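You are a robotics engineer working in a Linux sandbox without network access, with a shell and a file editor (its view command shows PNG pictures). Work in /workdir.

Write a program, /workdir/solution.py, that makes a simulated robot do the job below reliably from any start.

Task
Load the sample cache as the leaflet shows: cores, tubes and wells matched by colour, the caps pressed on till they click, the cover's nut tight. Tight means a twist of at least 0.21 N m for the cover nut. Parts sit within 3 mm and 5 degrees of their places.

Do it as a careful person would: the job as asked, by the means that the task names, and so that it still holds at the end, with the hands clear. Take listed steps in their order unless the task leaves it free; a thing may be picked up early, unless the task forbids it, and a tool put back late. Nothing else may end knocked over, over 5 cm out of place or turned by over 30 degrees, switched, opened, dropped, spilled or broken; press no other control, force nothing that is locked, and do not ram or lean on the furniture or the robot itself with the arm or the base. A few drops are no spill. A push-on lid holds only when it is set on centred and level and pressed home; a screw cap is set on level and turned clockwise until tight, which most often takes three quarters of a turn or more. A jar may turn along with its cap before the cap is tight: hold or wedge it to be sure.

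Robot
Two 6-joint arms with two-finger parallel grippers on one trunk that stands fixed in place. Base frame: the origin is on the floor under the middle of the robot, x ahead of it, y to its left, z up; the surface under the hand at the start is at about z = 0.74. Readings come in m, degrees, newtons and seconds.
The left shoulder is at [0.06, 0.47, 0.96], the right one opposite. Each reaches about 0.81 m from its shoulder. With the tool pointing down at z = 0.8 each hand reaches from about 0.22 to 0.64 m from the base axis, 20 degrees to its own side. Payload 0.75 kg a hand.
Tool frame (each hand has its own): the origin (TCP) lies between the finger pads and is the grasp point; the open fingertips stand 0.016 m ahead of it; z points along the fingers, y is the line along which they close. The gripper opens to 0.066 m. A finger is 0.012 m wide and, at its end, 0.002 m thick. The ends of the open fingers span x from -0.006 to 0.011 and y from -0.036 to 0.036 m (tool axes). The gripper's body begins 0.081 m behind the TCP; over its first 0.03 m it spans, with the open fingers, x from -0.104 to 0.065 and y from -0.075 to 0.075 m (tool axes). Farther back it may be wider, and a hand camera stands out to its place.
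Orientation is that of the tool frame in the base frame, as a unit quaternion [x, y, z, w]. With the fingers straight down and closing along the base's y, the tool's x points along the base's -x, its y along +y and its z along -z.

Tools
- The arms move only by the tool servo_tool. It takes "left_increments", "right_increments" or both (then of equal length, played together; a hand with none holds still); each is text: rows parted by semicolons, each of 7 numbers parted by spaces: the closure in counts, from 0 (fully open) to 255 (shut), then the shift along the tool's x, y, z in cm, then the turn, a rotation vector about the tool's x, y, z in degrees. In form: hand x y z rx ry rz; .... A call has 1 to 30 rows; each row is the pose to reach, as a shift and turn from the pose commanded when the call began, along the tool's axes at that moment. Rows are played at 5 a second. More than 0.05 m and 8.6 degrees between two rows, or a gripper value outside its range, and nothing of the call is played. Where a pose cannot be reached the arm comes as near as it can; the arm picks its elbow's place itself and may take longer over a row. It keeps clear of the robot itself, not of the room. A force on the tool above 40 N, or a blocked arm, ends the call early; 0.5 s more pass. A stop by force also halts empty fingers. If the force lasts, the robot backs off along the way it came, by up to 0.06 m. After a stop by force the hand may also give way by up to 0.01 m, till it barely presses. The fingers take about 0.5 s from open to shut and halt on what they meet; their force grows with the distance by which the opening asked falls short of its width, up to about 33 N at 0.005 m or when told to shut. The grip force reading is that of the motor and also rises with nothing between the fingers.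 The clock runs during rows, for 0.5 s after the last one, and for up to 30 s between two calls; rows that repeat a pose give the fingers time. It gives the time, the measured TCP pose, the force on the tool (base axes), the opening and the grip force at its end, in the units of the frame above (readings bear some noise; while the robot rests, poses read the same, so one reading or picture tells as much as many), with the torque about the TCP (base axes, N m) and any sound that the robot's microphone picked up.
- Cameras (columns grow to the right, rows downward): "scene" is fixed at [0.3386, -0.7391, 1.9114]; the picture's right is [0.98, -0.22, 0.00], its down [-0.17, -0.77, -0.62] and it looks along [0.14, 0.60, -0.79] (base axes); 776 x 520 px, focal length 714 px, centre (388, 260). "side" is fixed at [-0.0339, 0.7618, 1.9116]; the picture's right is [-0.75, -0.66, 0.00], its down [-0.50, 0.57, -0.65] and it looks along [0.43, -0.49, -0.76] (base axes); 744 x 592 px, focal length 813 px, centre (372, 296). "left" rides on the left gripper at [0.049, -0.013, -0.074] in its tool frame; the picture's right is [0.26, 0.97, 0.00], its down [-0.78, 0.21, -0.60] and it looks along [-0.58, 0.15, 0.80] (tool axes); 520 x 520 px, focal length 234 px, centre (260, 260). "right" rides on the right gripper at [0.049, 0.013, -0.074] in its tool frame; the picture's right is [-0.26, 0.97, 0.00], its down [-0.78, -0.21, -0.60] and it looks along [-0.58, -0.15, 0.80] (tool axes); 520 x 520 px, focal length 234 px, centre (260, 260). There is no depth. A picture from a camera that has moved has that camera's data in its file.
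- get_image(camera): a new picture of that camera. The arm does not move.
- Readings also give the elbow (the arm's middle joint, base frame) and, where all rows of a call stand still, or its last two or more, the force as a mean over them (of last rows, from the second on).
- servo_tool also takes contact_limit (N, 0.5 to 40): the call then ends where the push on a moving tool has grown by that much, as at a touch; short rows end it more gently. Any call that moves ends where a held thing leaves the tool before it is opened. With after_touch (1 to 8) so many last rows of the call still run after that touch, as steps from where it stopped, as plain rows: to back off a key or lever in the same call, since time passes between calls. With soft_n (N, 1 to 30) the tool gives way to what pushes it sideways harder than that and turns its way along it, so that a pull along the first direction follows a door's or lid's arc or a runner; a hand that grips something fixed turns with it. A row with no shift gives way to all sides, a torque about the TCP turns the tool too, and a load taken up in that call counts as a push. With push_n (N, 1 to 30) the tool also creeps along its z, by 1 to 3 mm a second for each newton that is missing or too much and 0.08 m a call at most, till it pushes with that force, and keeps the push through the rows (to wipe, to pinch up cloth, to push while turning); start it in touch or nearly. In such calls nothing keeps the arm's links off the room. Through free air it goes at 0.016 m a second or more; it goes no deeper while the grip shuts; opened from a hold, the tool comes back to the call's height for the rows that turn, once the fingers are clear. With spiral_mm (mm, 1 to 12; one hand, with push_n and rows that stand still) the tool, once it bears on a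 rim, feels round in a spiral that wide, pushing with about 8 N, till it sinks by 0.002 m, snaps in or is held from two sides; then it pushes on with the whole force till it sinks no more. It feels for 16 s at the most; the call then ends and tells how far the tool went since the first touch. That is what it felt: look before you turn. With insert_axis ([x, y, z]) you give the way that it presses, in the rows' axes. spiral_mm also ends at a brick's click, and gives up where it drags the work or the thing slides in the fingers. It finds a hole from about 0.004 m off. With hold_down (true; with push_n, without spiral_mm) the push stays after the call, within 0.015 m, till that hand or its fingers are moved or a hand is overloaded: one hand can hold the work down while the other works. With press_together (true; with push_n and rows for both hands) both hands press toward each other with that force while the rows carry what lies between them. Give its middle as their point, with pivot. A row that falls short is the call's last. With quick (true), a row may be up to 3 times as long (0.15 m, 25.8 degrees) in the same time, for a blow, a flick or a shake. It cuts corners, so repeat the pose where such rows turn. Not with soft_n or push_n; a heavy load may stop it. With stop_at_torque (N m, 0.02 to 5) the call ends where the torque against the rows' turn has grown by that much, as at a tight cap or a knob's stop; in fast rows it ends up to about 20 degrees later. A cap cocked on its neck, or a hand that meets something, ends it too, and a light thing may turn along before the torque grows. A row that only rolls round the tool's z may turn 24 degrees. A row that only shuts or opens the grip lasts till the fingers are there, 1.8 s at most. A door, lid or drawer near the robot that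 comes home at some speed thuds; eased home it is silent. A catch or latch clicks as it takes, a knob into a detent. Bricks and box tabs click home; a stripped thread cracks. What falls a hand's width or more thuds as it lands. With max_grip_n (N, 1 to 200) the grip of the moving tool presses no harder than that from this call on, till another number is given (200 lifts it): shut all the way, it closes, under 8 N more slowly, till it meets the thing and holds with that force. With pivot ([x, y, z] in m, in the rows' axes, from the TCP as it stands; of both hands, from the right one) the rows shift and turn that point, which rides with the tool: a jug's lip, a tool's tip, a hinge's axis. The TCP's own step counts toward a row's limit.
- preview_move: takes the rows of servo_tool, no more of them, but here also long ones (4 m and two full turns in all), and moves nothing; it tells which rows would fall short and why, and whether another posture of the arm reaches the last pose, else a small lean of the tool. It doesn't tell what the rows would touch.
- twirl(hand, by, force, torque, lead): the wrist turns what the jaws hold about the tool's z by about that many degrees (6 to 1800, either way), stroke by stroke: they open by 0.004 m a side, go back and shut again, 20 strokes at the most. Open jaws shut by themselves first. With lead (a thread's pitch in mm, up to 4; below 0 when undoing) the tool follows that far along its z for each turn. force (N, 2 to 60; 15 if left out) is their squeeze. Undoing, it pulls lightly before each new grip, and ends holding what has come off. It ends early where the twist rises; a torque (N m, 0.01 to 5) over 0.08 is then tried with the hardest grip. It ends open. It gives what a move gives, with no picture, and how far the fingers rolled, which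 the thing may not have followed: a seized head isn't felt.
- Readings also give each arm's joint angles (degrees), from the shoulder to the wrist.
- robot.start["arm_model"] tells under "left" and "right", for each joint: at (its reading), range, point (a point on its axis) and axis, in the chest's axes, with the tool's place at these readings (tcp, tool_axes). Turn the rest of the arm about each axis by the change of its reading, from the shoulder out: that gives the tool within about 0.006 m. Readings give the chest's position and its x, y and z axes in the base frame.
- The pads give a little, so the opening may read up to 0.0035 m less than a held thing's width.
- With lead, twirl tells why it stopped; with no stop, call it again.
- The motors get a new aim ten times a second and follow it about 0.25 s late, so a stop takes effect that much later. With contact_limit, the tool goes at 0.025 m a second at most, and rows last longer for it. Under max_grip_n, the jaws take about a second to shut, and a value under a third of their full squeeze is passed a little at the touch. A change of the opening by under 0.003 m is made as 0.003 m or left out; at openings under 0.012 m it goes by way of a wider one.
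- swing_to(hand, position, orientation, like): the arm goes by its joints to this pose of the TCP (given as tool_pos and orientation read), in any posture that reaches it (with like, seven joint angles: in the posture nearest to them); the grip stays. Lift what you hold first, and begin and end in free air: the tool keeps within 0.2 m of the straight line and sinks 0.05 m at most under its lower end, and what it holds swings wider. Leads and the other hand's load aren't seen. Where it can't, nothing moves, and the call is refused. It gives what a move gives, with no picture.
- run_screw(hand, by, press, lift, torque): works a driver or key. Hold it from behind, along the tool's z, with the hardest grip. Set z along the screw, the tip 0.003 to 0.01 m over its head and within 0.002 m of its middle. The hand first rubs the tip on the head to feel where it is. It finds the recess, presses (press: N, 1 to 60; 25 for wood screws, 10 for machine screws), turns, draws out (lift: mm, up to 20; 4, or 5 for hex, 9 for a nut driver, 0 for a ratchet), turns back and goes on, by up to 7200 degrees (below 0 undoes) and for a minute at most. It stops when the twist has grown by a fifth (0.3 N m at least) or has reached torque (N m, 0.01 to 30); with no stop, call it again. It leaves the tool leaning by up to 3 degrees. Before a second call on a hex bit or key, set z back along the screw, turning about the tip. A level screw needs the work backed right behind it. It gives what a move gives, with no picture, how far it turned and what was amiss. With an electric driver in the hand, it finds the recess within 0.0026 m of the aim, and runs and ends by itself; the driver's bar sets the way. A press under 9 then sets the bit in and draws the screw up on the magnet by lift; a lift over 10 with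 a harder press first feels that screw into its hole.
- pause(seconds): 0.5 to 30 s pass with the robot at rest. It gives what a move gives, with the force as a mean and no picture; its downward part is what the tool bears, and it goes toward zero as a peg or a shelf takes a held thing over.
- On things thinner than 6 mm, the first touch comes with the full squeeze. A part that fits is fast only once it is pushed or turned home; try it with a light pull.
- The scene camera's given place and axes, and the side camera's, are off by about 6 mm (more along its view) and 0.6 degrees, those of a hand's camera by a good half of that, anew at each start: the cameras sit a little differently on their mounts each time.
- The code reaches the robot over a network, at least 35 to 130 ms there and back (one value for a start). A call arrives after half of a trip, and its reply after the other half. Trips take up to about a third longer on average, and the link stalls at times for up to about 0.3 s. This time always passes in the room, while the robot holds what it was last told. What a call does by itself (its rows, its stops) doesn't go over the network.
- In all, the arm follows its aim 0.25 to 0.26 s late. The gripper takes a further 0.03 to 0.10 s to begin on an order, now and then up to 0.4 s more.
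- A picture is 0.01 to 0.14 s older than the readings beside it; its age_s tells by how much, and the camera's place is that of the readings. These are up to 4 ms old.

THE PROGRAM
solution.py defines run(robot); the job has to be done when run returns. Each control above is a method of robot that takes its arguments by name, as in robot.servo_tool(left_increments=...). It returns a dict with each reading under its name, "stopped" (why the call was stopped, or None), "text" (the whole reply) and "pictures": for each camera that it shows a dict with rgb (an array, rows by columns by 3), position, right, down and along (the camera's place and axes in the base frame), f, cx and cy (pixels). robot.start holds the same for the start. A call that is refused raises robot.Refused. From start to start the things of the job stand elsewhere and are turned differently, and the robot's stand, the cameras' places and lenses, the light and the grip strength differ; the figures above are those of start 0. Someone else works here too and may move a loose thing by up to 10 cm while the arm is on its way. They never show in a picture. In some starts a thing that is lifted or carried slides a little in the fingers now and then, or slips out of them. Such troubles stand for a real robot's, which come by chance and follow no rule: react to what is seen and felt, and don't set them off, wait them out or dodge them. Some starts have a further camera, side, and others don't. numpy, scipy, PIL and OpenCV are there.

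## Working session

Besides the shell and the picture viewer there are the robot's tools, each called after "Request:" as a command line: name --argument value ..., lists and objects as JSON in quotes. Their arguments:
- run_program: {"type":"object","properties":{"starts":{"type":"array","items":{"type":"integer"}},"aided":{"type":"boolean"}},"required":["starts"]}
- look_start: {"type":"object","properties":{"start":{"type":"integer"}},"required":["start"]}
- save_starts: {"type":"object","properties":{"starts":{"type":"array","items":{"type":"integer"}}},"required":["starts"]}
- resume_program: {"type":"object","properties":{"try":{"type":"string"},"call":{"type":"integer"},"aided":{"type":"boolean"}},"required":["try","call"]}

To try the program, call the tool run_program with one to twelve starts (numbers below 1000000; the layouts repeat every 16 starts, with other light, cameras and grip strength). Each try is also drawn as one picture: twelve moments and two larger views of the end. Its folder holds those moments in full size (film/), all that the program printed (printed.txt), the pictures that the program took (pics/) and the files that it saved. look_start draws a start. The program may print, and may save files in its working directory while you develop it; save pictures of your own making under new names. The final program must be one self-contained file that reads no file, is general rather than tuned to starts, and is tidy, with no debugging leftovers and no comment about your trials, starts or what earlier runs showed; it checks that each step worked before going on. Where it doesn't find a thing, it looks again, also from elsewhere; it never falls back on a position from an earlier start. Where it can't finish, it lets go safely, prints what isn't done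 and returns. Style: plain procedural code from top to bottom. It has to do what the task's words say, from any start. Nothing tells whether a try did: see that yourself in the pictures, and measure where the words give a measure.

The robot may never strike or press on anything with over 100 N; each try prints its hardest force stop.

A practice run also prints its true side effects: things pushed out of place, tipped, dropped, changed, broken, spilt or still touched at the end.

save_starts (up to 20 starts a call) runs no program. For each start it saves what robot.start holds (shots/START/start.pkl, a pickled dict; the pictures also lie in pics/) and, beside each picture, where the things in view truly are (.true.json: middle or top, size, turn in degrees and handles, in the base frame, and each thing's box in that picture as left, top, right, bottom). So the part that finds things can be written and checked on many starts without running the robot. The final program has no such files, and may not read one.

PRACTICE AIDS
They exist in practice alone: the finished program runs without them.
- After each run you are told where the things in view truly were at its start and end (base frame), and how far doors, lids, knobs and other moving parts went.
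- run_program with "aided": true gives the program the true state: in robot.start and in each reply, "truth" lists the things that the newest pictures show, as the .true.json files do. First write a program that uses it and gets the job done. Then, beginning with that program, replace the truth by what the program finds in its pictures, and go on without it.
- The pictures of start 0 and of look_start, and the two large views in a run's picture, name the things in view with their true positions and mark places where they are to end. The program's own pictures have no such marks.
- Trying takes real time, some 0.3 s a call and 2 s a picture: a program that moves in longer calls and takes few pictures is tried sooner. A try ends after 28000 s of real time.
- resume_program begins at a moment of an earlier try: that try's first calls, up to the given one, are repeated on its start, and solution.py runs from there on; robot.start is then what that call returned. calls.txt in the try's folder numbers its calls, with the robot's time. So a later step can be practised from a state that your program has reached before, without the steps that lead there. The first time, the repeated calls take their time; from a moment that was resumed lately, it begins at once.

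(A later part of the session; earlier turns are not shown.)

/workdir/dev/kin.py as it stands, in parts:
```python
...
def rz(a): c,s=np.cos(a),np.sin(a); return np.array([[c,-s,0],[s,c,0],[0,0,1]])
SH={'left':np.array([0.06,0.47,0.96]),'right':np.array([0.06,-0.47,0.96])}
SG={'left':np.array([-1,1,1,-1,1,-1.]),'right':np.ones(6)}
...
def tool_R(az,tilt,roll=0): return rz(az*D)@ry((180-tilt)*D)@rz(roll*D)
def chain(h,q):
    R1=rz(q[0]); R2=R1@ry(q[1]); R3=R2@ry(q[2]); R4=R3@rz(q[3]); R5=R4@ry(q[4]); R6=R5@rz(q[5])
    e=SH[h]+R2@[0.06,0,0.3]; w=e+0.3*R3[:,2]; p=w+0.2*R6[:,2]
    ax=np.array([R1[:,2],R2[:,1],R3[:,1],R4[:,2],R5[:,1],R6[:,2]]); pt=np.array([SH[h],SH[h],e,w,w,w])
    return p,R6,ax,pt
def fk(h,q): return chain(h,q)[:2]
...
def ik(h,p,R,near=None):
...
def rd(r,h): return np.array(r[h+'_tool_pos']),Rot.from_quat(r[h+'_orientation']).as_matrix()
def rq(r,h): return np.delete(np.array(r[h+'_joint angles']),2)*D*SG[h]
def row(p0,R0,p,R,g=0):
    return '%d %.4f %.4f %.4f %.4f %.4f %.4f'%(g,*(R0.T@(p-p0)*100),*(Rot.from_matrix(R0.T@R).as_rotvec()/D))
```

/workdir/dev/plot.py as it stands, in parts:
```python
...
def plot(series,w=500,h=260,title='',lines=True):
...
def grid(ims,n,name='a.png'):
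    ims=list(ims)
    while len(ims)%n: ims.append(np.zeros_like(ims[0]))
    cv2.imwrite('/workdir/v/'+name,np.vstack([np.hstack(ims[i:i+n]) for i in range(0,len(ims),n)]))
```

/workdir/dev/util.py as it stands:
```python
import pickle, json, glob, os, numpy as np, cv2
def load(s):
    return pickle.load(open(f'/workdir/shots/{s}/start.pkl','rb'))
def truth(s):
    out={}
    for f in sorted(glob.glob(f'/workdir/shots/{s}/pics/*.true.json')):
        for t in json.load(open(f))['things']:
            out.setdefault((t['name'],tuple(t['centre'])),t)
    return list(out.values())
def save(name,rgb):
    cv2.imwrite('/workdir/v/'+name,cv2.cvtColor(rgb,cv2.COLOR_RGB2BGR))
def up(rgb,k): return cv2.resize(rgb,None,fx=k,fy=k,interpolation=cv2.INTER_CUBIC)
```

```bash
cd /workdir; cat > dev/fit0.py <<'EOF'
import sys; sys.path.insert(0,'/workdir/dev')
from kin import *
import cv2
from scipy.optimize import least_squares
from scipy import ndimage as ndi
def camR(P):
    M=np.array([P['right'],P['down'],P['along']]).T; u,_,v=np.linalg.svd(M); return u@v
def proj(P,X,R=None,c=None):
    R=camR(P) if R is None else R; c=P['position'] if c is None else c
    Y=(X-c)@R; return Y[...,:2]/Y[...,2:]*P['f']+[P['cx']-.5,P['cy']-.5]
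def back(P,uv,z):
    d=camR(P)@np.r_[(np.array(uv)-[P['cx']-.5,P['cy']-.5])/P['f'],1]; return P['position']+d*(z-P['position'][2])/d[2]
def samp(img,pts): return cv2.remap(img,pts[...,0].astype(np.float32),pts[...,1].astype(np.float32),cv2.INTER_LINEAR,borderMode=cv2.BORDER_REPLICATE)
def circle(c,r,n):
    a=np.linspace(0,2*np.pi,n,endpoint=False); return np.c_[c[0]+r*np.cos(a),c[1]+r*np.sin(a),np.full(n,c[2])],np.c_[-np.sin(a),np.cos(a),0*a]
def base_model(g):
    Rw,rr,zt,zr=g
    L=[circle([0,0,zt],.054,90)]+[circle([Rw*np.cos(a),Rw*np.sin(a),zt+zr],rr,40) for a in np.array([0,120,240])*D]
    return np.vstack([l[0] for l in L]),np.vstack([l[1] for l in L]),np.concatenate([np.full(len(l[0]),i) for i,l in enumerate(L)])
def fit_base(P,g,show=False):
    I=P['rgb'].astype(np.float32); S=I.sum(2)+30
    red=(I[...,0]-np.maximum(I[...,1],I[...,2]))/S; grn=(I[...,1]-np.maximum(I[...,0],I[...,2]))/S
    cs=[]
    for m in (red>.2,grn>.13):
        lab,n=ndi.label(m); best=None
        for i,sl in enumerate(ndi.find_objects(lab)):
            mm=lab[sl]==i+1
            if mm.sum()<80: continue
            pts=np.argwhere(mm)[:,::-1]+[sl[1].start,sl[0].start]
            W=np.array([back(P,p,.77) for p in cv2.convexHull(pts)[:,0]])
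            (x,y),r=cv2.minEnclosingCircle((W[:,:2]*1000).astype(np.float32)); c=np.array([x,y])/1000
            if abs(r-16)<3 and np.linalg.norm(c-P['b'][:2])<.06: best=c
        cs.append(best)
    if cs[0] is None or cs[1] is None: return None
    d=cs[1]-cs[0]; yaw=np.arctan2(d[1],d[0])-150*D
    c=cs[0]-g[0]*np.array([np.cos(yaw),np.sin(yaw)])
    X,T,idx=base_model(g)
    def pose(x): return Rot.from_rotvec(x[3:]).as_matrix()@rz(yaw),np.r_[c,.77]+x[:3]
    def f(x,X): R,t=pose(x); return proj(P,(X-[0,0,.03])@R.T+t)
    x=np.zeros(6); Lum=I.mean(2); dark=cv2.dilate((cv2.morphologyEx((Lum<45).astype(np.uint8),cv2.MORPH_OPEN,np.ones((1,1))) *P['fm']).astype(np.uint8),np.ones((5,5)))
    feats=[-(I[...,1]-(I[...,0]+I[...,2])/2)/S*3,red,grn,-np.log(Lum+10)/4]
    for L in (7,5,3,2,2):
        uv=f(x,X); t=f(x,X+T*1e-4)-uv; t/=np.linalg.norm(t,axis=1)[:,None]; n=np.c_[-t[:,1],t[:,0]]
        s=np.arange(-L-1,L+1.01,.25); pts=uv[:,None]+n[:,None]*s[None,:,None]
        if L>2:
            pr=np.stack([samp(F,pts) for F in feats])[idx,np.arange(len(idx))]; gr=pr[:,:-8]-pr[:,8:]
        else:
            pr=samp(I,pts); gr=np.linalg.norm(pr[:,:-6]-pr[:,6:],axis=2)[:,1:-1]/400
        k=gr.argmax(1); gm=gr.max(1); ss=s[4:-4]
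        w=np.clip(gr-0.7*gm[:,None],0,None)*(abs(ss[None]-ss[k][:,None])<1.6); off=(w*ss).sum(1)/(w.sum(1)+1e-9)
        ok=(gm>.03)&(samp(dark.astype(np.float32),uv)<.5)&(uv>3).all(1)&(uv<516).all(1); tg=uv+n*off[:,None]
        r=least_squares(lambda x:((f(x,X[ok])-tg[ok])*n[ok]).sum(1),x,loss='cauchy',f_scale=L/8,x_scale=[.001]*3+[.01]*3); x=r.x
    res=((f(x,X)-tg)*n).sum(1); ok&=abs(res)<.7
    return dict(pose=pose(x),tg=tg,n=n,ok=ok,res=res,idx=idx,uv=f(x,X))
EOF
cat > dev/an2.py <<'EOF'
import sys; sys.path.insert(0,'/workdir/dev')
from fit0 import *
from plot import *
np.set_printoptions(precision=2,suppress=True,linewidth=200)
g=[.035,.016,.03,0.0003]
out={}
for s in (0,3,14):
    log=pickle.load(open(f'runs/003_start{s}/log.pkl','rb')); ims=[]; F=[]
    tr=[t for t in log[0][2]['truth'] if t['name']=='cache base'][0]
    pics=[r['pictures']['left'] for tag,c,r in log if tag=='pic']
    fm=cv2.dilate((np.max([p['rgb'].mean(2) for p in pics],0)<60).astype(np.uint8),np.ones((3,3)))
    for i,(tag,cmd,r) in enumerate(log):
        if tag!='pic': continue
        P=r['pictures']['left']; P['b']=np.array(tr['centre']); P['fm']=fm
        o=fit_base(P,g)
        if o is None or o['ok'].sum()<110: continue
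        R,t=o['pose']
        im=cv2.resize(P['rgb'][...,::-1],None,fx=2,fy=2)
        for p,k in zip(o['uv'],o['ok']): cv2.circle(im,tuple((p*2+.5).round().astype(int)),1,(255,255,0) if k else (0,0,255),-1)
        c=np.clip(o['uv'].mean(0)*2,180,860).astype(int); ims.append(im[c[1]-180:c[1]+180,c[0]-180:c[0]+180])
        P2={k:v for k,v in P.items() if k not in('rgb','fm')}
        F.append(dict(o,P=P2,cmd=cmd,r={k:v for k,v in log[i-1][2].items() if k!='pictures'},tag=log[i-1][0],tr=tr))
    print(s,len(F),np.mean([f['ok'].sum() for f in F]),[np.mean([f['res'][f['ok']&(f['idx']==i)].mean() for f in F if (f['ok']&(f['idx']==i)).any()]).round(2) for i in range(4)],np.mean([f['res'][f['ok']].std() for f in F]))
    out[s]=F
    if s==3: grid(ims[-8:],4)
pickle.dump(out,open('dev/cal.pkl','wb'))
EOF
python3 dev/an2.py
```

```text
Traceback (most recent call last):
  File "/workdir/dev/an2.py", line 15, in <module>
    o=fit_base(P,g)
  File "/workdir/dev/fit0.py", line 52, in fit_base
    r=least_squares(lambda x:((f(x,X[ok])-tg[ok])*n[ok]).sum(1),x,loss='cauchy',f_scale=L/8,x_scale=[.001]*3+[.01]*3); x=r.x
  File "/workdir/dev/fit0.py", line 52, in <lambda>
    r=least_squares(lambda x:((f(x,X[ok])-tg[ok])*n[ok]).sum(1),x,loss='cauchy',f_scale=L/8,x_scale=[.001]*3+[.01]*3); x=r.x
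                                   ~^^^^
IndexError: boolean index did not match indexed array along axis 1; size of axis is 3 but size of corresponding boolean axis is 210
```

View /workdir/v/a.png

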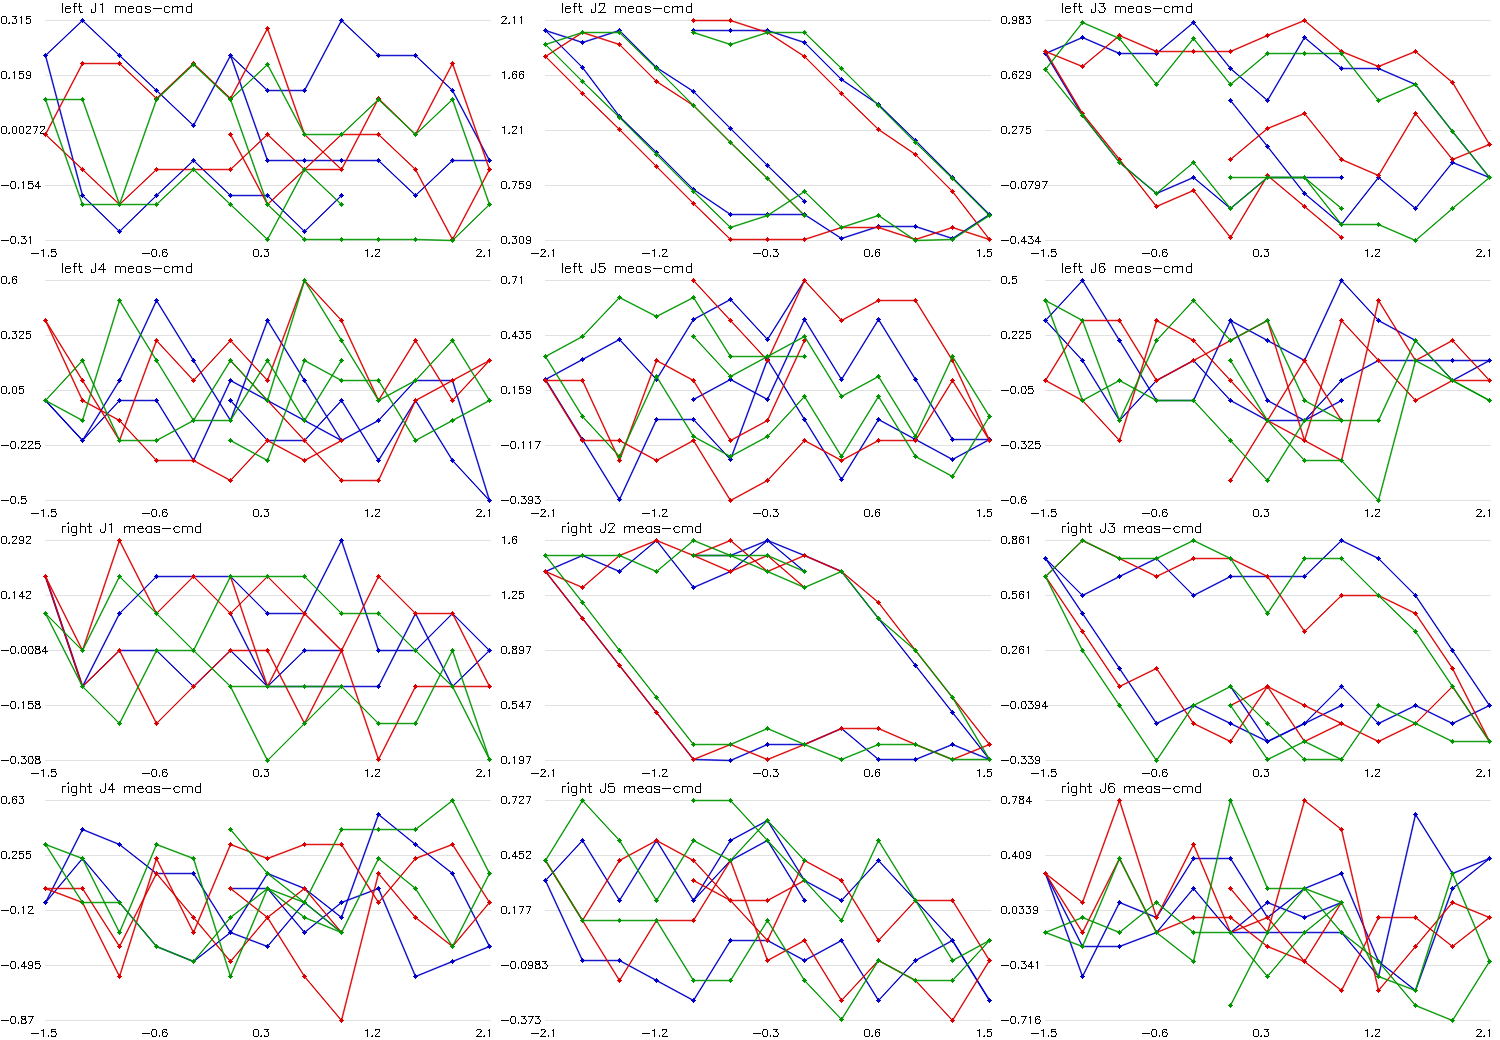

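```bash
cd /workdir; python3 - <<'EOF'
s=open('dev/fit0.py').read()
s=s.replace("def samp(img,pts): return cv2.remap(img,pts[...,0].astype(np.float32),pts[...,1].astype(np.float32),cv2.INTER_LINEAR,borderMode=cv2.BORDER_REPLICATE)",
"def samp(img,pts):\n    q=pts.reshape(pts.shape[0],-1,2).astype(np.float32); return cv2.remap(img,q,None,cv2.INTER_LINEAR,borderMode=cv2.BORDER_REPLICATE).reshape(pts.shape[:-1]+img.shape[2:])")
open('dev/fit0.py','w').write(s)
EOF
python3 dev/an2.py 2>&1 | tail -5
```

```text
0 36 156.36111111111111 [np.float64(0.05), np.float64(-0.26), np.float64(-0.27), np.float64(-0.33)] 0.2575476041789021
3 36 151.38888888888889 [np.float64(0.05), np.float64(-0.25), np.float64(-0.34), np.float64(-0.2)] 0.25399155011811264
14 36 158.44444444444446 [np.float64(0.06), np.float64(-0.26), np.float64(-0.36), np.float64(-0.2)] 0.252926589593217
```

View /workdir/v/a.png

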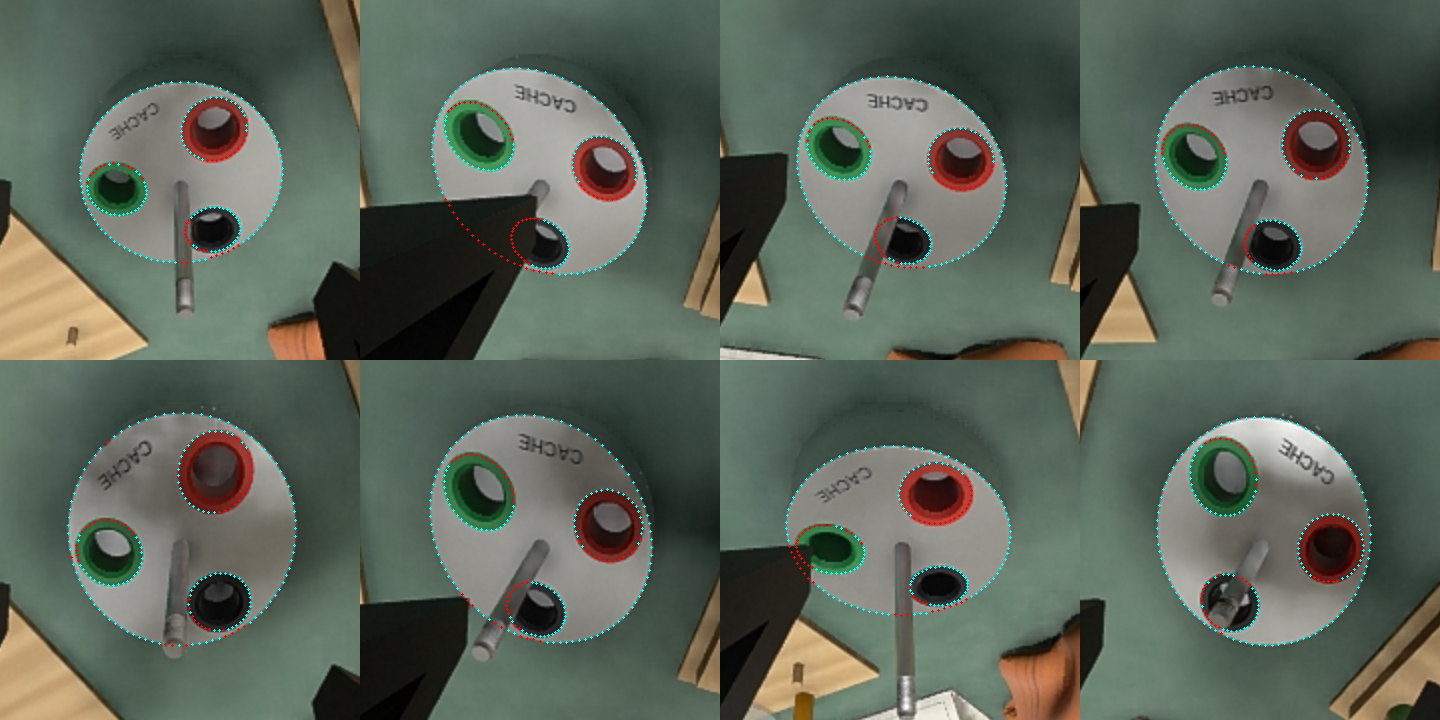

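```bash
cd /workdir; cat > dev/an3.py <<'EOF'
import sys; sys.path.insert(0,'/workdir/dev')
from fit0 import *
np.set_printoptions(precision=2,suppress=True,linewidth=200)
out=pickle.load(open('dev/cal.pkl','rb'))
# bundle for geometry
F=[f for s in out for f in out[s][14:]][::2]
def res(x):
    X,T,idx=base_model([x[0],x[1],.03,x[2]]); o=[]
    for i,f in enumerate(F):
        R,t=f['pose']; d=x[3+6*i:9+6*i]; R=Rot.from_rotvec(d[3:]).as_matrix()@R; k=f['ok']
        o.append(((proj(f['P'],(X[k]-[0,0,.03])@R.T+t+d[:3])-f['tg'][k])*f['n'][k]).sum(1))
    return np.concatenate(o)
x0=np.r_[.035,.016,.0003,np.zeros(6*len(F))]
r=least_squares(res,x0,x_scale=np.r_[[.001]*3,([.001]*3+[.01]*3)*len(F)],max_nfev=4); print(r.x[:3]*1000,r.fun.std())
g=r.x[:3]; X,T,idx=base_model([g[0],g[1],.03,g[2]])
for s in out:
  print('start',s)
  for f in out[s]:
    R,t=f['pose']; k=f['ok']
    d=least_squares(lambda d:((proj(f['P'],(X[k]-[0,0,.03])@(Rot.from_rotvec(d[3:]).as_matrix()@R).T+t+d[:3])-f['tg'][k])*f['n'][k]).sum(1),np.zeros(6),x_scale=[.001]*3+[.01]*3).x
    R=Rot.from_rotvec(d[3:]).as_matrix()@R; t=t+d[:3]; f['pose']=(R,t)
    yaw=np.arctan2(R[1,0],R[0,0])/D
    off=round((yaw-f['tr']['yaw'])/30)*30
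    Rt=rz((f['tr']['yaw']+off)*D); tt=np.r_[f['tr']['centre'][:2],.77]
    E=Rt@R.T  # read world -> true world
    p,Rr=rd(f['r'],'left'); pt=E@(p-t)+tt; f['true']=(pt,E@Rr)
    if s==3: print(f['tag'],off,(rq(f['r'],'left')/D).round(1),(pt-p)*1000,Rot.from_matrix(E).as_rotvec()/D, Rr.T@Rot.from_matrix(E).as_rotvec()/D)
pickle.dump(out,open('dev/cal2.pkl','wb'))
EOF
python3 dev/an3.py
```

```text
[35.04 16.41  0.55] 0.14350381269088033
start 0
start 3
stair 210 [-35.   24.9  90.4   0.3  43.5   0.1] [ 4.    1.14 -4.03] [-0.69  1.14 -0.14] [ 1.19  0.53 -0.32]
stair 210 [-34.2  24.9  90.8   0.5  43.1   1.2] [ 4.07  0.82 -3.78] [-0.6   1.18 -0.12] [ 1.14  0.61 -0.3 ]
stair 210 [-33.7  24.8  91.7   1.5  42.1   1.4] [ 4.22  1.01 -3.88] [-0.6   1.29 -0.02] [ 1.17  0.7  -0.41]
stair 210 [-33.1  24.1  92.1   2.3  41.9   2.1] [ 4.39  0.99 -3.91] [-0.62  1.28 -0.05] [ 1.19  0.67 -0.38]
stair 210 [-33.6  24.1  92.1   1.8  42.2   1.6] [ 3.91  1.16 -4.02] [-0.64  1.27 -0.03] [ 1.2   0.65 -0.41]
stair 210 [-34.3  24.1  91.5   1.3  42.8   0.5] [ 4.38  1.3  -3.96] [-0.65  1.29 -0.06] [ 1.21  0.67 -0.4 ]
stair 210 [-34.5  24.4  91.    0.4  43.2   0.6] [ 4.43  1.06 -3.8 ] [-0.61  1.34 -0.2 ] [ 1.26  0.74 -0.27]
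stair 210 [-35.2  25.1  90.3  -0.2  43.9  -0.2] [ 4.    0.89 -3.8 ] [-0.64  1.3  -0.13] [ 1.24  0.7  -0.33]
stair 210 [-35.8  25.6  89.8  -1.1  44.6  -0.6] [ 3.71  0.72 -3.97] [-0.65  1.15 -0.01] [ 1.12  0.57 -0.41]
stair 210 [-36.6  26.2  89.1  -1.1  45.2  -1.5] [ 4.15  0.52 -3.87] [-0.57  1.33 -0.06] [ 1.17  0.77 -0.38]
stair 210 [-36.2  26.3  89.   -1.   45.3  -1.2] [ 4.16  0.78 -3.66] [-0.62  1.38 -0.18] [ 1.27  0.79 -0.27]
stair 210 [-35.5  26.2  89.4  -0.6  44.6  -0.1] [ 4.15  1.06 -4.03] [-0.73  1.26 -0.14] [ 1.29  0.61 -0.33]
stair 210 [-34.8  26.1  90.1   0.1  43.8   0.1] [ 3.98  0.71 -3.93] [-0.66  1.23 -0.1 ] [ 1.2   0.63 -0.34]
stair 210 [-34.3  25.6  90.3   0.7  43.6   0.7] [ 4.2   0.88 -3.79] [-0.61  1.24 -0.11] [ 1.18  0.66 -0.32]
rand 210 [-32.    7.6 115.  -10.3  26.7   5.7] [ 5.63  1.07 -2.62] [-0.53  1.15  0.28] [ 0.72  0.67 -0.84]
rand 210 [-33.3  16.9 101.7 -15.8  34.7   3.1] [ 5.45  0.58 -2.39] [-0.7   1.07 -0.09] [ 0.99  0.61 -0.54]
rand 210 [-34.2  38.   58.3   1.4  79.2  21. ] [ 1.58 -0.27 -4.36] [-1.37  1.48 -0.7 ] [ 2.03 -0.32  0.55]
rand 210 [-33.3  29.3  76.9  -8.9  49.7 -19.1] [ 3.9   1.68 -3.3 ] [-1.1   0.81 -0.4 ] [ 1.25  0.64 -0.21]
rand 210 [-36.9  18.3 101.1  10.7  31.5 -37.7] [ 5.93  3.86 -4.19] [-0.18  1.35  0.23] [ 0.14  1.25 -0.58]
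rand 210 [-35.6  21.2  94.4  -3.7  39.    2.2] [ 4.86  0.56 -3.58] [-0.63  1.17 -0.07] [ 1.1   0.58 -0.47]
rand 210 [-39.9  28.9  80.8   5.5  60.8   5. ] [ 2.37  0.49 -4.77] [-0.82  1.48 -0.32] [1.68 0.39 0.1 ]
rand 210 [-40.   23.7  90.9   9.   54.   23.8] [ 2.    0.45 -4.79] [-0.71  1.65 -0.22] [ 1.81 -0.07 -0.01]
rand 210 [-34.   23.6  88.5  -3.   54.1  11.8] [ 3.03 -0.57 -3.42] [-1.02  1.53  0.25] [ 1.68  0.38 -0.68]
rand 210 [-36.8  28.7  79.8  -3.   65.2  26.1] [ 1.2  -0.73 -3.83] [-1.25  1.33 -0.49] [ 1.81 -0.47  0.27]
rand 210 [-35.5  26.6  81.7  -4.6  66.1  20.7] [ 1.59 -1.11 -3.45] [-1.13  1.34 -0.48] [ 1.79 -0.12  0.28]
rand 210 [-37.2  43.8  43.3  -1.5  91.7 -20.7] [ 2.3   1.49 -3.87] [-1.33  1.56 -1.09] [1.73 1.15 1.04]
rand 210 [-32.6  36.4  61.9   0.6  76.4 -36.7] [ 2.07  2.24 -4.84] [-1.33  1.35 -0.68] [1.28 1.47 0.5 ]
rand 210 [-36.   23.8  88.9   0.2  54.6  14.6] [ 2.62 -0.17 -3.95] [-0.92  1.45 -0.3 ] [ 1.73  0.2  -0.05]
rand 210 [-37.8  20.3  87.2   3.4  60.1   7.7] [ 2.24 -0.01 -4.2 ] [-0.84  1.51 -0.21] [ 1.69  0.41 -0.11]
rand 210 [-34.9  21.2  85.3   4.4  67.9 -37.2] [ 2.48  1.49 -4.44] [-0.8   1.8  -0.34] [0.81 1.81 0.24]
rand 210 [-36.5  22.6  86.8   0.3  60.6 -25.1] [ 2.98  1.   -4.15] [-0.78  1.48 -0.26] [ 1.08  1.31 -0.01]
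rand 210 [-34.4  25.4  79.2  -0.1  65.8 -13.5] [ 3.09  0.58 -4.37] [-1.08  1.47 -0.44] [1.58 1.   0.14]
rand 210 [-34.9  36.3  60.7  -0.6  78.5  13.9] [ 1.8  -0.35 -3.72] [-1.31  1.48 -0.74] [ 2.02 -0.02  0.58]
rand 210 [-35.4  24.6  80.3   4.   65.6 -36.1] [ 2.65  2.41 -5.21] [-1.01  1.46 -0.49] [1.08 1.47 0.25]
rand 210 [-39.1  13.6 107.6  18.1  35.6  -8.4] [ 4.59  3.   -4.24] [-0.14  1.58  0.15] [ 1.07  1.11 -0.38]
rand 210 [-35.5  30.6  67.8  -0.8  72.  -51.7] [ 3.39  2.56 -4.2 ] [-1.08  1.77 -0.6 ] [0.58 2.07 0.27]
start 14
```

```bash
cd /workdir; cat > dev/an4.py <<'EOF'
import sys; sys.path.insert(0,'/workdir/dev')
from fit0 import *
np.set_printoptions(precision=2,suppress=True,linewidth=200)
out=pickle.load(open('dev/cal2.pkl','rb'))
h='left'
def grav(q):
    p,R,ax,pt=chain(h,q); e=pt[2]; w=pt[3]
    ms=[(0.8,(pt[1]+e)/2,2),(0.7,(e+w)/2,4),(0.9,w+0.09*R[:,2],6)]
    t=np.zeros(6)
    for m,c,n in ms:
        for j in range(n): t[j]+=ax[j]@np.cross(c-pt[j],[0,0,-9.81*m])
    return t
for s in out:
    F=[f for f in out[s]]
    Q=[ik(h,*rd(f['r'],h),f['cmd'][h]) for f in F]
    def res(x,mode):
        o=[]
        for f,q in zip(F,Q):
            dq=x[:6]*D+(x[15:21]*D*grav(q) if mode>0 else 0)
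            p,R=fk(h,q+dq); p=p+R@x[6:9]/1000+[x[12]/1000,x[13]/1000,x[21]/1000]; R=rz(x[14]*D)@R@Rot.from_rotvec(x[9:12]*D).as_matrix()
            o.append(np.r_[(p-f['true'][0])*1000/.2,Rot.from_matrix(R@f['true'][1].T).as_rotvec()/D/.1])
        return np.r_[np.concatenate(o),x[:6]/2,x[6:9]/2.5,x[9:12]/.3,x[12:14]/.3,x[14]/.3,x[15:21]/1,x[21]/.3]
    for mode in (0,1):
        r=least_squares(res,np.zeros(22),args=(mode,)); x=r.x
        e=r.fun[:6*len(F)].reshape(-1,6)*[.2,.2,.2,.1,.1,.1]
        print(s,mode,'off',x[:6],'mount',x[6:12],'base',x[12:15],x[21:],'comp',x[15:21],'rms',e.std(0))
    print(grav(Q[0]))
EOF
python3 dev/an4.py
```

```text
0 0 off [ 1.16  0.37 -0.44 -2.39  1.55  0.87] mount [ 2.8  -1.27 -6.39 -0.23  0.18  0.02] base [ 1.13 -0.45 -0.28] [0.06] comp [0. 0. 0. 0. 0. 0.] rms [0.27 0.29 0.22 0.09 0.11 0.22]
0 1 off [ 1.17  0.63 -0.72 -2.39  1.49  0.89] mount [ 2.78 -1.31 -6.35 -0.24  0.2   0.02] base [ 0.74 -0.21 -0.27] [0.3] comp [-0.   -0.02  0.05 -0.46  0.2   0.  ] rms [0.26 0.29 0.21 0.09 0.1  0.22]
[0.   7.12 3.6  0.   0.28 0.  ]
3 0 off [ 0.82  0.19 -0.25 -1.99  0.78  1.53] mount [-2.79  0.2   4.03  0.02 -0.05  0.03] base [ 0.44  0.34 -0.26] [0.08] comp [0. 0. 0. 0. 0. 0.] rms [0.27 0.24 0.21 0.09 0.13 0.12]
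3 1 off [ 0.83  0.31 -0.86 -2.    0.71  1.56] mount [-2.79  0.09  4.24  0.02 -0.02  0.04] base [ 0.24  0.46 -0.25] [0.23] comp [ 0.   -0.02  0.16 -0.37  0.23  0.  ] rms [0.25 0.25 0.2  0.09 0.13 0.12]
[ 0.    7.15  3.62 -0.    0.29  0.  ]
14 0 off [-1.83  0.06  0.11  3.79 -2.21  1.76] mount [-0.2   0.77  1.56  0.13 -0.13  0.04] base [-3.74  1.18  0.51] [-0.1] comp [0. 0. 0. 0. 0. 0.] rms [0.24 0.4  0.28 0.12 0.11 0.09]
14 1 off [-1.83 -0.65 -0.35  3.79 -2.17  1.78] mount [-0.17  0.59  2.51  0.14 -0.14  0.04] base [-2.82  0.63  0.53] [-0.52] comp [-0.    0.05  0.2   1.38  0.19  0.  ] rms [0.23 0.39 0.23 0.14 0.12 0.08]
[0.   7.07 3.61 0.   0.29 0.  ]
```

```bash
cd /workdir; cat > dev/an5.py <<'EOF'
import sys; sys.path.insert(0,'/workdir/dev')
from kin import *
from plot import *
np.set_printoptions(precision=3,suppress=True,linewidth=200)
rows=[]
for s in (0,3,14):
    log=pickle.load(open(f'runs/003_start{s}/log.pkl','rb'))
    for h in ('left','right'):
        prev=None
        for tag,cmd,r in log:
            if tag=='pic' or h not in cmd: continue
            q=ik(h,*rd(r,h),cmd[h])
            if tag=='rand': rows.append((q,q-cmd[h],q-prev,h,s))
            prev=q
ims=[]
def lever(q):
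    p,R,ax,pt=chain('left',q); c=[pt[2],pt[3],p]
    return np.array([[ax[j]@np.cross(x-pt[j],[0,0,-1]) if (i>0 or j<2) and (i>1 or j<3) else 0 for i,x in enumerate(c)] for j in range(6)])
for j in range(6):
    S=[]
    A=[];b=[]
    for sg in (1,-1):
        L=[(lever(q)[j]@[.9,1.2,.45] if j not in(0,5) else abs(d[j])/D,e[j]/D) for q,e,d,h,s in rows if d[j]*sg>1.5*D]
        L=np.array(L); S.append((L[:,0],L[:,1])); c=np.polyfit(L[:,0],L[:,1],1); print(j+1,sg,c,(np.polyval(c,L[:,0])-L[:,1]).std().round(3),L[:,1].mean().round(2))
    ims.append(plot(S,title=f'J{j+1}',lines=False))
grid(ims,3)
EOF
python3 dev/an5.py
```

```text
1 1 [ 0.001 -0.14 ] 0.105 -0.12
1 -1 [-0.001  0.138] 0.107 0.13
2 1 [ 0.433 -0.106] 0.137 0.26
2 -1 [1.744 0.264] 0.119 1.57
3 1 [-0.098  0.053] 0.188 0.01
3 -1 [ 4.024 -1.064] 0.225 0.86
4 1 [16.518 -0.133] 0.214 -0.22
4 -1 [7.501 0.122] 0.213 0.19
5 1 [ 0.379 -0.209] 0.196 -0.21
5 -1 [2.226 0.245] 0.202 0.29
6 1 [-0.001 -0.142] 0.228 -0.17
6 -1 [0.004 0.101] 0.259 0.2
```

View /workdir/v/a.png

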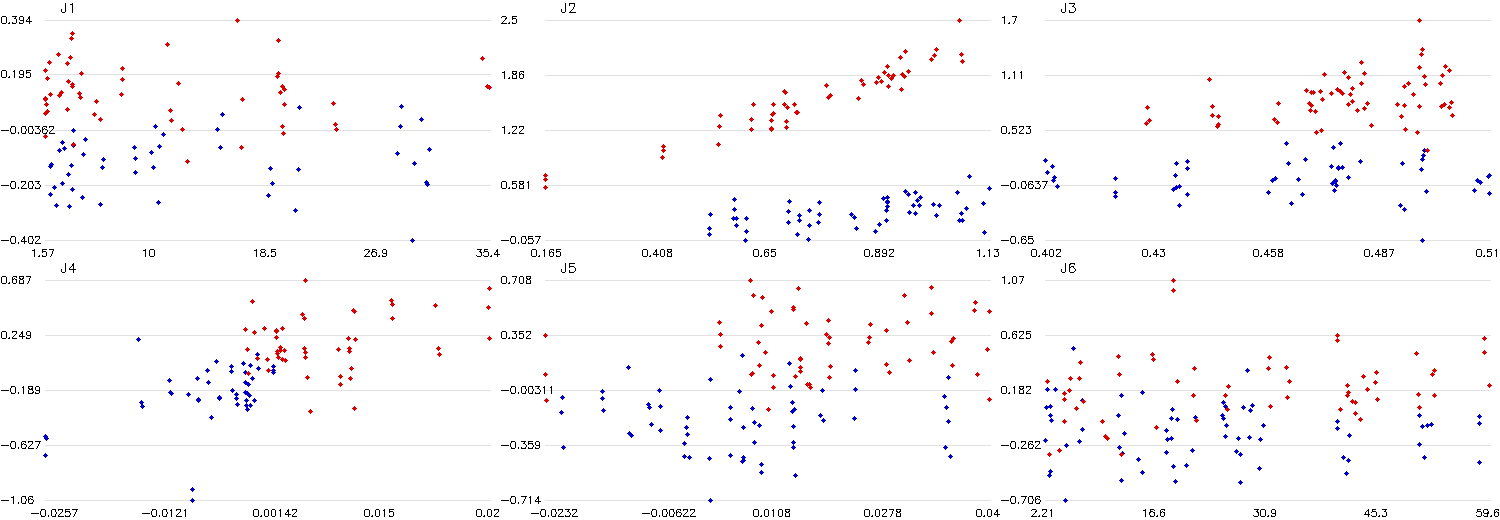

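Request:
save_starts --starts '[16,17,18,19,20,21,22,23,24,25,26,27,28,29,30,31,1000,5001,77782,999999]'

```text
shots/16: start.pkl, pics/000_scene.true.json, pics/000_right.true.json, pics/000_left.true.json, pics/000_side.true.json
shots/17: start.pkl, pics/000_scene.true.json, pics/000_right.true.json, pics/000_left.true.json, pics/000_side.true.json
shots/18: start.pkl, pics/000_scene.true.json, pics/000_right.true.json, pics/000_left.true.json, pics/000_side.true.json
shots/19: start.pkl, pics/000_scene.true.json, pics/000_right.true.json, pics/000_left.true.json, pics/000_side.true.json
shots/20: start.pkl, pics/000_scene.true.json, pics/000_right.true.json, pics/000_left.true.json, pics/000_side.true.json
shots/21: start.pkl, pics/000_scene.true.json, pics/000_right.true.json, pics/000_left.true.json, pics/000_side.true.json
shots/22: start.pkl, pics/000_scene.true.json, pics/000_right.true.json, pics/000_left.true.json, pics/000_side.true.json
shots/23: start.pkl, pics/000_scene.true.json, pics/000_right.true.json, pics/000_left.true.json, pics/000_side.true.json
shots/24: start.pkl, pics/000_scene.true.json, pics/000_right.true.json, pics/000_left.true.json, pics/000_side.true.json
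shots/25: start.pkl, pics/000_scene.true.json, pics/000_right.true.json, pics/000_left.true.json, pics/000_side.true.json
shots/26: start.pkl, pics/000_scene.true.json, pics/000_right.true.json, pics/000_left.true.json, pics/000_side.true.json
shots/27: start.pkl, pics/000_scene.true.json, pics/000_right.true.json, pics/000_left.true.json, pics/000_side.true.json
shots/28: start.pkl, pics/000_scene.true.json, pics/000_right.true.json, pics/000_left.true.json, pics/000_side.true.json
shots/29: start.pkl, pics/000_scene.true.json, pics/000_right.true.json, pics/000_left.true.json, pics/000_side.true.json
shots/30: start.pkl, pics/000_scene.true.json, pics/000_right.true.json, pics/000_left.true.json, pics/000_side.true.json
shots/31: start.pkl, pics/000_scene.true.json, pics/000_right.true.json, pics/000_left.true.json, pics/000_side.true.json
shots/1000: start.pkl, pics/000_scene.true.json, pics/000_right.true.json, pics/000_left.true.json, pics/000_side.true.json
shots/5001: start.pkl, pics/000_scene.true.json, pics/000_right.true.json, pics/000_left.true.json, pics/000_side.true.json
shots/77782: start.pkl, pics/000_scene.true.json, pics/000_right.true.json, pics/000_left.true.json, pics/000_side.true.json
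shots/999999: start.pkl, pics/000_scene.true.json, pics/000_right.true.json, pics/000_left.true.json, pics/000_side.true.json
```

```bash
cd /workdir; python3 - <<'EOF'
import sys; sys.path.insert(0,'dev')
from util import *
ims=[]
for s in list(range(16,32))+[1000,5001,77782,999999]:
    st=load(s); a=truth(s); b=truth(s%16)
    d=max(min([np.linalg.norm(np.array(t['centre'])-u['centre']) for u in b if u['name']==t['name']] or [0]) for t in a)
    print(s,list(st['pictures']),'maxdiff %.3f'%d,st['left_tool_pos'],st['right_tool_pos'],st['pictures']['left']['f'],st['pictures']['right']['f'],st['pictures']['scene']['position'])
for s in list(range(0,24)):
    ims.append(cv2.resize(load(s)['pictures']['left' if s%2 else 'right']['rgb'],(260,260),interpolation=cv2.INTER_AREA))
save('a.png',np.vstack([np.hstack(ims[i:i+6]) for i in range(0,24,6)]))
EOF
```

```text
16 ['scene', 'right', 'left', 'side'] maxdiff 0.000 [0.4386, 0.3593, 1.0368] [0.3497, -0.0379, 0.9626] 233.8 233.8 [ 0.6432 -0.6156  1.5262]
17 ['scene', 'right', 'left', 'side'] maxdiff 0.000 [0.3007, 0.1866, 1.0798] [0.2761, -0.0842, 1.0831] 233.8 233.8 [ 0.0366 -1.0277  1.6413]
18 ['scene', 'right', 'left', 'side'] maxdiff 0.001 [0.3633, 0.2056, 1.0423] [0.3401, -0.0928, 1.0364] 233.8 233.8 [ 0.1904 -0.7092  1.4465]
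19 ['scene', 'right', 'left', 'side'] maxdiff 0.887 [0.3708, 0.3423, 1.018] [0.2865, -0.035, 1.0576] 233.8 233.8 [ 0.1967 -0.5613  1.5244]
20 ['scene', 'right', 'left', 'side'] maxdiff 0.000 [0.3149, 0.1593, 1.0766] [0.331, -0.1192, 1.0398] 233.8 233.8 [0.5555 0.52   1.6209]
21 ['scene', 'right', 'left', 'side'] maxdiff 0.000 [0.316, 0.1581, 1.0817] [0.3382, -0.0983, 1.0174] 233.8 233.8 [ 0.3451 -0.5782  1.677 ]
22 ['scene', 'right', 'left', 'side'] maxdiff 0.001 [0.3552, 0.2195, 1.0254] [0.3237, -0.14, 0.9957] 233.8 233.8 [ 0.271  -0.6417  1.6344]
23 ['scene', 'right', 'left', 'side'] maxdiff 0.001 [0.3712, 0.1898, 1.0203] [0.3296, -0.1261, 1.0539] 233.8 233.8 [ 0.2974 -0.7904  1.3873]
24 ['scene', 'right', 'left', 'side'] maxdiff 0.887 [0.3748, 0.184, 0.996] [0.3413, -0.0871, 1.0352] 233.8 233.8 [-0.097   0.625   1.7737]
25 ['scene', 'right', 'left', 'side'] maxdiff 0.001 [0.3479, 0.6874, 0.9598] [0.2593, -0.128, 1.0909] 233.8 233.8 [ 0.0982 -0.8033  1.5012]
26 ['scene', 'right', 'left', 'side'] maxdiff 0.000 [0.311, 0.1688, 1.0688] [0.2748, -0.0879, 1.0507] 233.8 233.8 [ 0.2458 -0.8121  1.4158]
27 ['scene', 'right', 'left', 'side'] maxdiff 0.889 [0.3528, 0.2227, 0.9964] [0.276, -0.0834, 1.0527] 233.8 233.8 [ 0.2071 -0.5213  1.686 ]
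28 ['scene', 'right', 'left', 'side'] maxdiff 0.001 [0.3666, 0.265, 1.077] [0.3434, -0.079, 1.0282] 233.8 233.8 [ 0.1672 -0.7734  1.3758]
29 ['scene', 'right', 'left', 'side'] maxdiff 0.000 [0.3673, 0.1981, 1.0211] [0.3369, -0.1037, 1.0403] 233.8 233.8 [ 0.2551 -0.8126  1.4457]
30 ['scene', 'right', 'left', 'side'] maxdiff 0.000 [0.4173, 0.3185, 1.0256] [0.2871, -0.0288, 1.0453] 233.8 233.8 [ 0.1732 -0.6759  1.4084]
31 ['scene', 'right', 'left', 'side'] maxdiff 0.000 [0.2937, 0.7487, 1.0654] [0.2755, -0.0848, 1.0545] 233.8 233.8 [ 0.2665 -0.473   1.7612]
1000 ['scene', 'right', 'left', 'side'] maxdiff 0.001 [0.3163, 0.1579, 1.0495] [0.3302, -0.1238, 1.0444] 233.8 233.8 [ 0.2126 -0.6669  1.5173]
5001 ['scene', 'right', 'left', 'side'] maxdiff 0.001 [0.3395, 0.0945, 0.998] [0.3231, -0.1416, 0.9971] 233.8 233.8 [ 0.1353 -0.7575  1.5248]
77782 ['scene', 'right', 'left', 'side'] maxdiff 0.001 [0.3095, 0.171, 1.0913] [0.3388, -0.0956, 1.0148] 233.8 233.8 [ 0.308  -0.7115  1.5825]
999999 ['scene', 'right', 'left', 'side'] maxdiff 0.001 [0.3416, 0.2407, 1.0939] [0.2771, -0.0789, 1.058] 233.8 233.8 [ 0.1699 -0.642   1.51  ]
```

View /workdir/v/a.png

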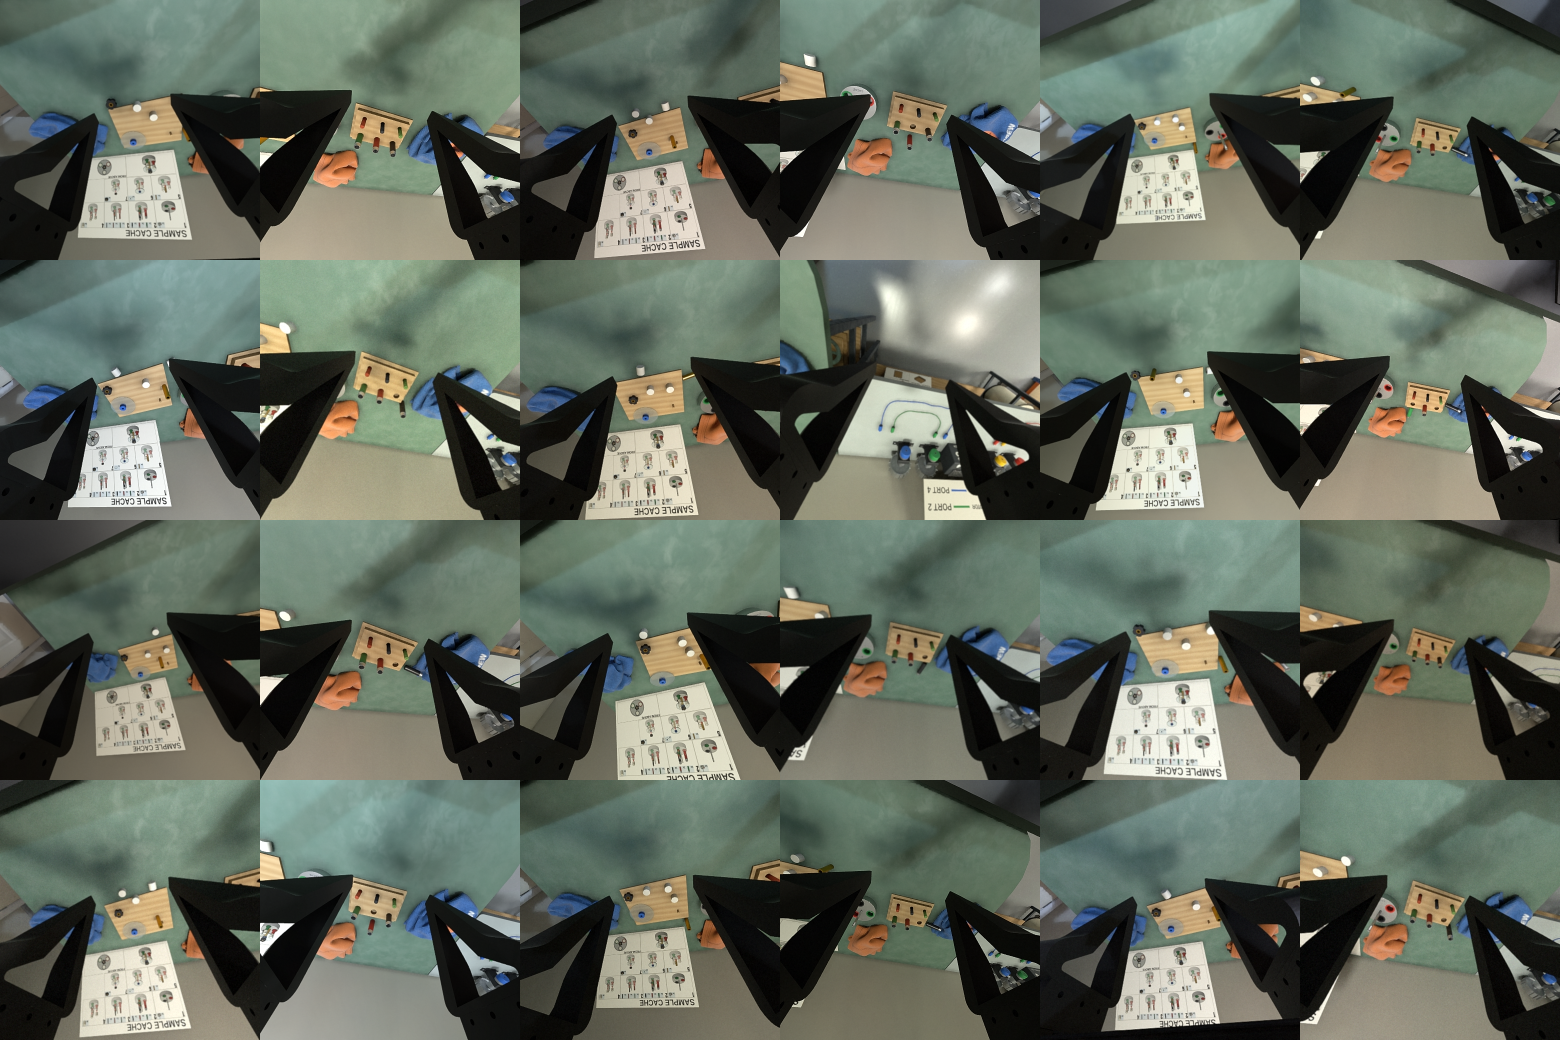

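```bash
cd /workdir; cat > dev/mot0.py <<'EOF'
AIM={}; Q={}; GRIP={'left':0,'right':0}; LOG=[]; RB=[None]
def lever(q):
    r1=0.3059*np.sin(q[1]+0.1974); r2=0.3*np.sin(q[1]+q[2]); p,R,ax,pt=chain('left',q)
    t=np.cross(p-pt[3],[0,0,-1]); g3=1.65*r2+.45*ax[2]@t
    return np.array([0,2.55*r1+g3,g3,.45*ax[3]@t,.45*ax[4]@t,0])
def slack(q):
    g=lever(q); a=np.abs(g)
    return D*g*[0,1.17,.85,4,2,0], D*(np.array([.13,.18,.18,.17,.22,.17])+a*[0,.66,.5,0,0,0])
def note(tag,r):
    for h in ('left','right'):
        if h+'_tool_pos' in r: Q[h]=ik(h,*rd(r,h),rq(r,h))
    LOG.append((tag,dict(AIM),r)); 
    if r.get('stopped'): print(tag,r['stopped'])
    return r
def swing(h,p,R):
    q=ik(h,np.array(p),R); q=q-slack(q)[0]; p,R=fk(h,q)
    r=RB[0].swing_to(hand=h,position=p.tolist(),orientation=Rot.from_matrix(R).as_quat().tolist(),like=np.insert(q*SG[h]/D,2,0).tolist())
    AIM[h]=q; return note('swing',r)
def play(h,cmds,tag='play',grip=None,**kw):
    if grip is not None: GRIP[h]=grip
    for i in range(0,len(cmds),30):
        p0,R0=fk(h,AIM[h]); c=cmds[i:i+30]
        r=RB[0].servo_tool(**{h+'_increments':';'.join(row(p0,R0,*fk(h,q),GRIP[h]) for q in c)},**kw); AIM[h]=c[-1]; note(tag,r)
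    return r
def comp(h,qs):
    out=[]; prev=Q[h]; d=np.zeros(6)
    for q in qs:
        m=np.abs(q-prev)>0.02*D; d=np.where(m,np.sign(q-prev),d); prev=np.where(m,q,prev); s,b=slack(q); out.append(q-s+b*d)
    return out
def line(h,p,R,step=0.025,tag='line',**kw):
    p0,R0=fk(h,Q[h]); w=Rot.from_matrix(R0.T@R).as_rotvec(); n=int(max(np.linalg.norm(p-p0)/step,np.linalg.norm(w)/D/4.5)+1)
    qs=[]; q=Q[h]
    for t in np.arange(1,n+1)/n:
        q=ik(h,p0+(p-p0)*t,R0@Rot.from_rotvec(w*t).as_matrix(),q); qs.append(q)
    return play(h,comp(h,qs+[q]),tag,**kw)
def jmove(h,q,tag='jmove'):
    q0=Q[h]; n=int(max(np.linalg.norm(fk(h,q)[0]-fk(h,q0)[0])/0.025,np.abs(q-q0).sum()/D/5)+1)
    return play(h,comp(h,[q0+(q-q0)*t for t in np.arange(1,n+1)/n]+[q]),tag)
def grip(h,g,**kw): return play(h,[AIM[h]]*2,'grip',grip=g,**kw)
def pic(c,tag='pic'):
    r=RB[0].get_image(camera=c); LOG.append((tag,dict(AIM),r)); return r['pictures'][c]
def head(h,p): return np.arctan2(p[1]-SH[h][1],p[0]-SH[h][0])/D
def true(name):
    r=RB[0].get_image(camera='scene'); return [t for t in r['truth'] if t['name']==name]
def dump():
    pickle.dump(LOG,open('log.pkl','wb'))
EOF
cat dev/kin.py dev/mot0.py > solution.py; cat >> solution.py <<'EOF'
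def run(robot):
    RB[0]=robot; note('start',robot.start)
    try: main(robot)
    finally: dump()
def main(robot):
    b=np.array([t for t in robot.start['truth'] if t['name']=='cache base'][0]['centre'])
    swing('right',[0.25,-0.25,0.90],tool_R(50,0)); swing('left',[0.25,0.25,0.90],tool_R(-50,0))
    for h in ('left','right'):
        for g in (0,70,140,190,225,255):
            r=grip(h,g); print(g,r[h+'_grip_width'],r[h+'_grip_force']); pic(h,'fing')
        grip(h,0)
    h='left'; az=head(h,b); R=tool_R(az,45); p=np.r_[b[:2],0.825]
    line(h,p-0.07*R[:,2],R); pic(h); line(h,p,R,0.01); r=grip(h,255); print(r['text']); pic(h,'held')
    r=line(h,p+[0,0,.06],R,0.01); print(r['text']); pic(h,'held'); print(true('cache base'), fk(h,Q[h])[0]-p)
    p2=np.array([0.35,0.02,0.825]); R2=tool_R(head(h,p2),45)
    line(h,p2+[0,0,.06],R2,0.015); pic(h,'held'); print(true('cache base'))
    r=line(h,p2+[0,0,0.002],R2,0.005); print(r['text']); grip(h,0); line(h,p2-0.07*R2[:,2],R2,0.01)
    b=np.array(true('cache base')[0]['centre']); print(true('cache base'))
    rng=np.random.default_rng(2)
    for h in ('left','right'):
        n=0
        while n<26:
            R=tool_R(head(h,b)+rng.uniform(-100,100),rng.uniform(-5,65),rng.uniform(-40,40)+(180*rng.choice([-1,1]) if n>=20 else 0))
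            look=R@np.array([-.42+rng.uniform(-.15,.15),rng.uniform(-.2,.2),.9]); look/=np.linalg.norm(look)
            c=np.r_[b[:2],.77]-look*rng.uniform(.17,.3); p=c-R@[.049,0,-.074]
            q=ik(h,p,R)
            if q is None or p[2]<.885 or p[0]<.24 or p[0]>.55 or look[2]>-.5 or q[2]<22*D or abs(q[4])<15*D or not -100*D<q[4]<120*D or abs(q[5])>170*D or q[2]>140*D: continue
            if abs(q[3])>90*D or q[4]<0: continue
            try:
                p0,R0=fk(h,Q[h]); line(h,p0+[0,0,max(0,.93-p0[2])],R0); swing(h,p+[0,0,max(0,.93-p[2])],R); line(h,p,R); pic(h,'cal'); n+=1
            except Exception as e: print(repr(e)[:200]); n+=1
        p0,R0=fk(h,Q[h]); line(h,p0+[0,0,max(0,.93-p0[2])],R0)
        swing(h,[0.3,0.35*np.sign(SH[h][1]),0.95],tool_R(0,0))
EOF
```

```text
(no output)
```

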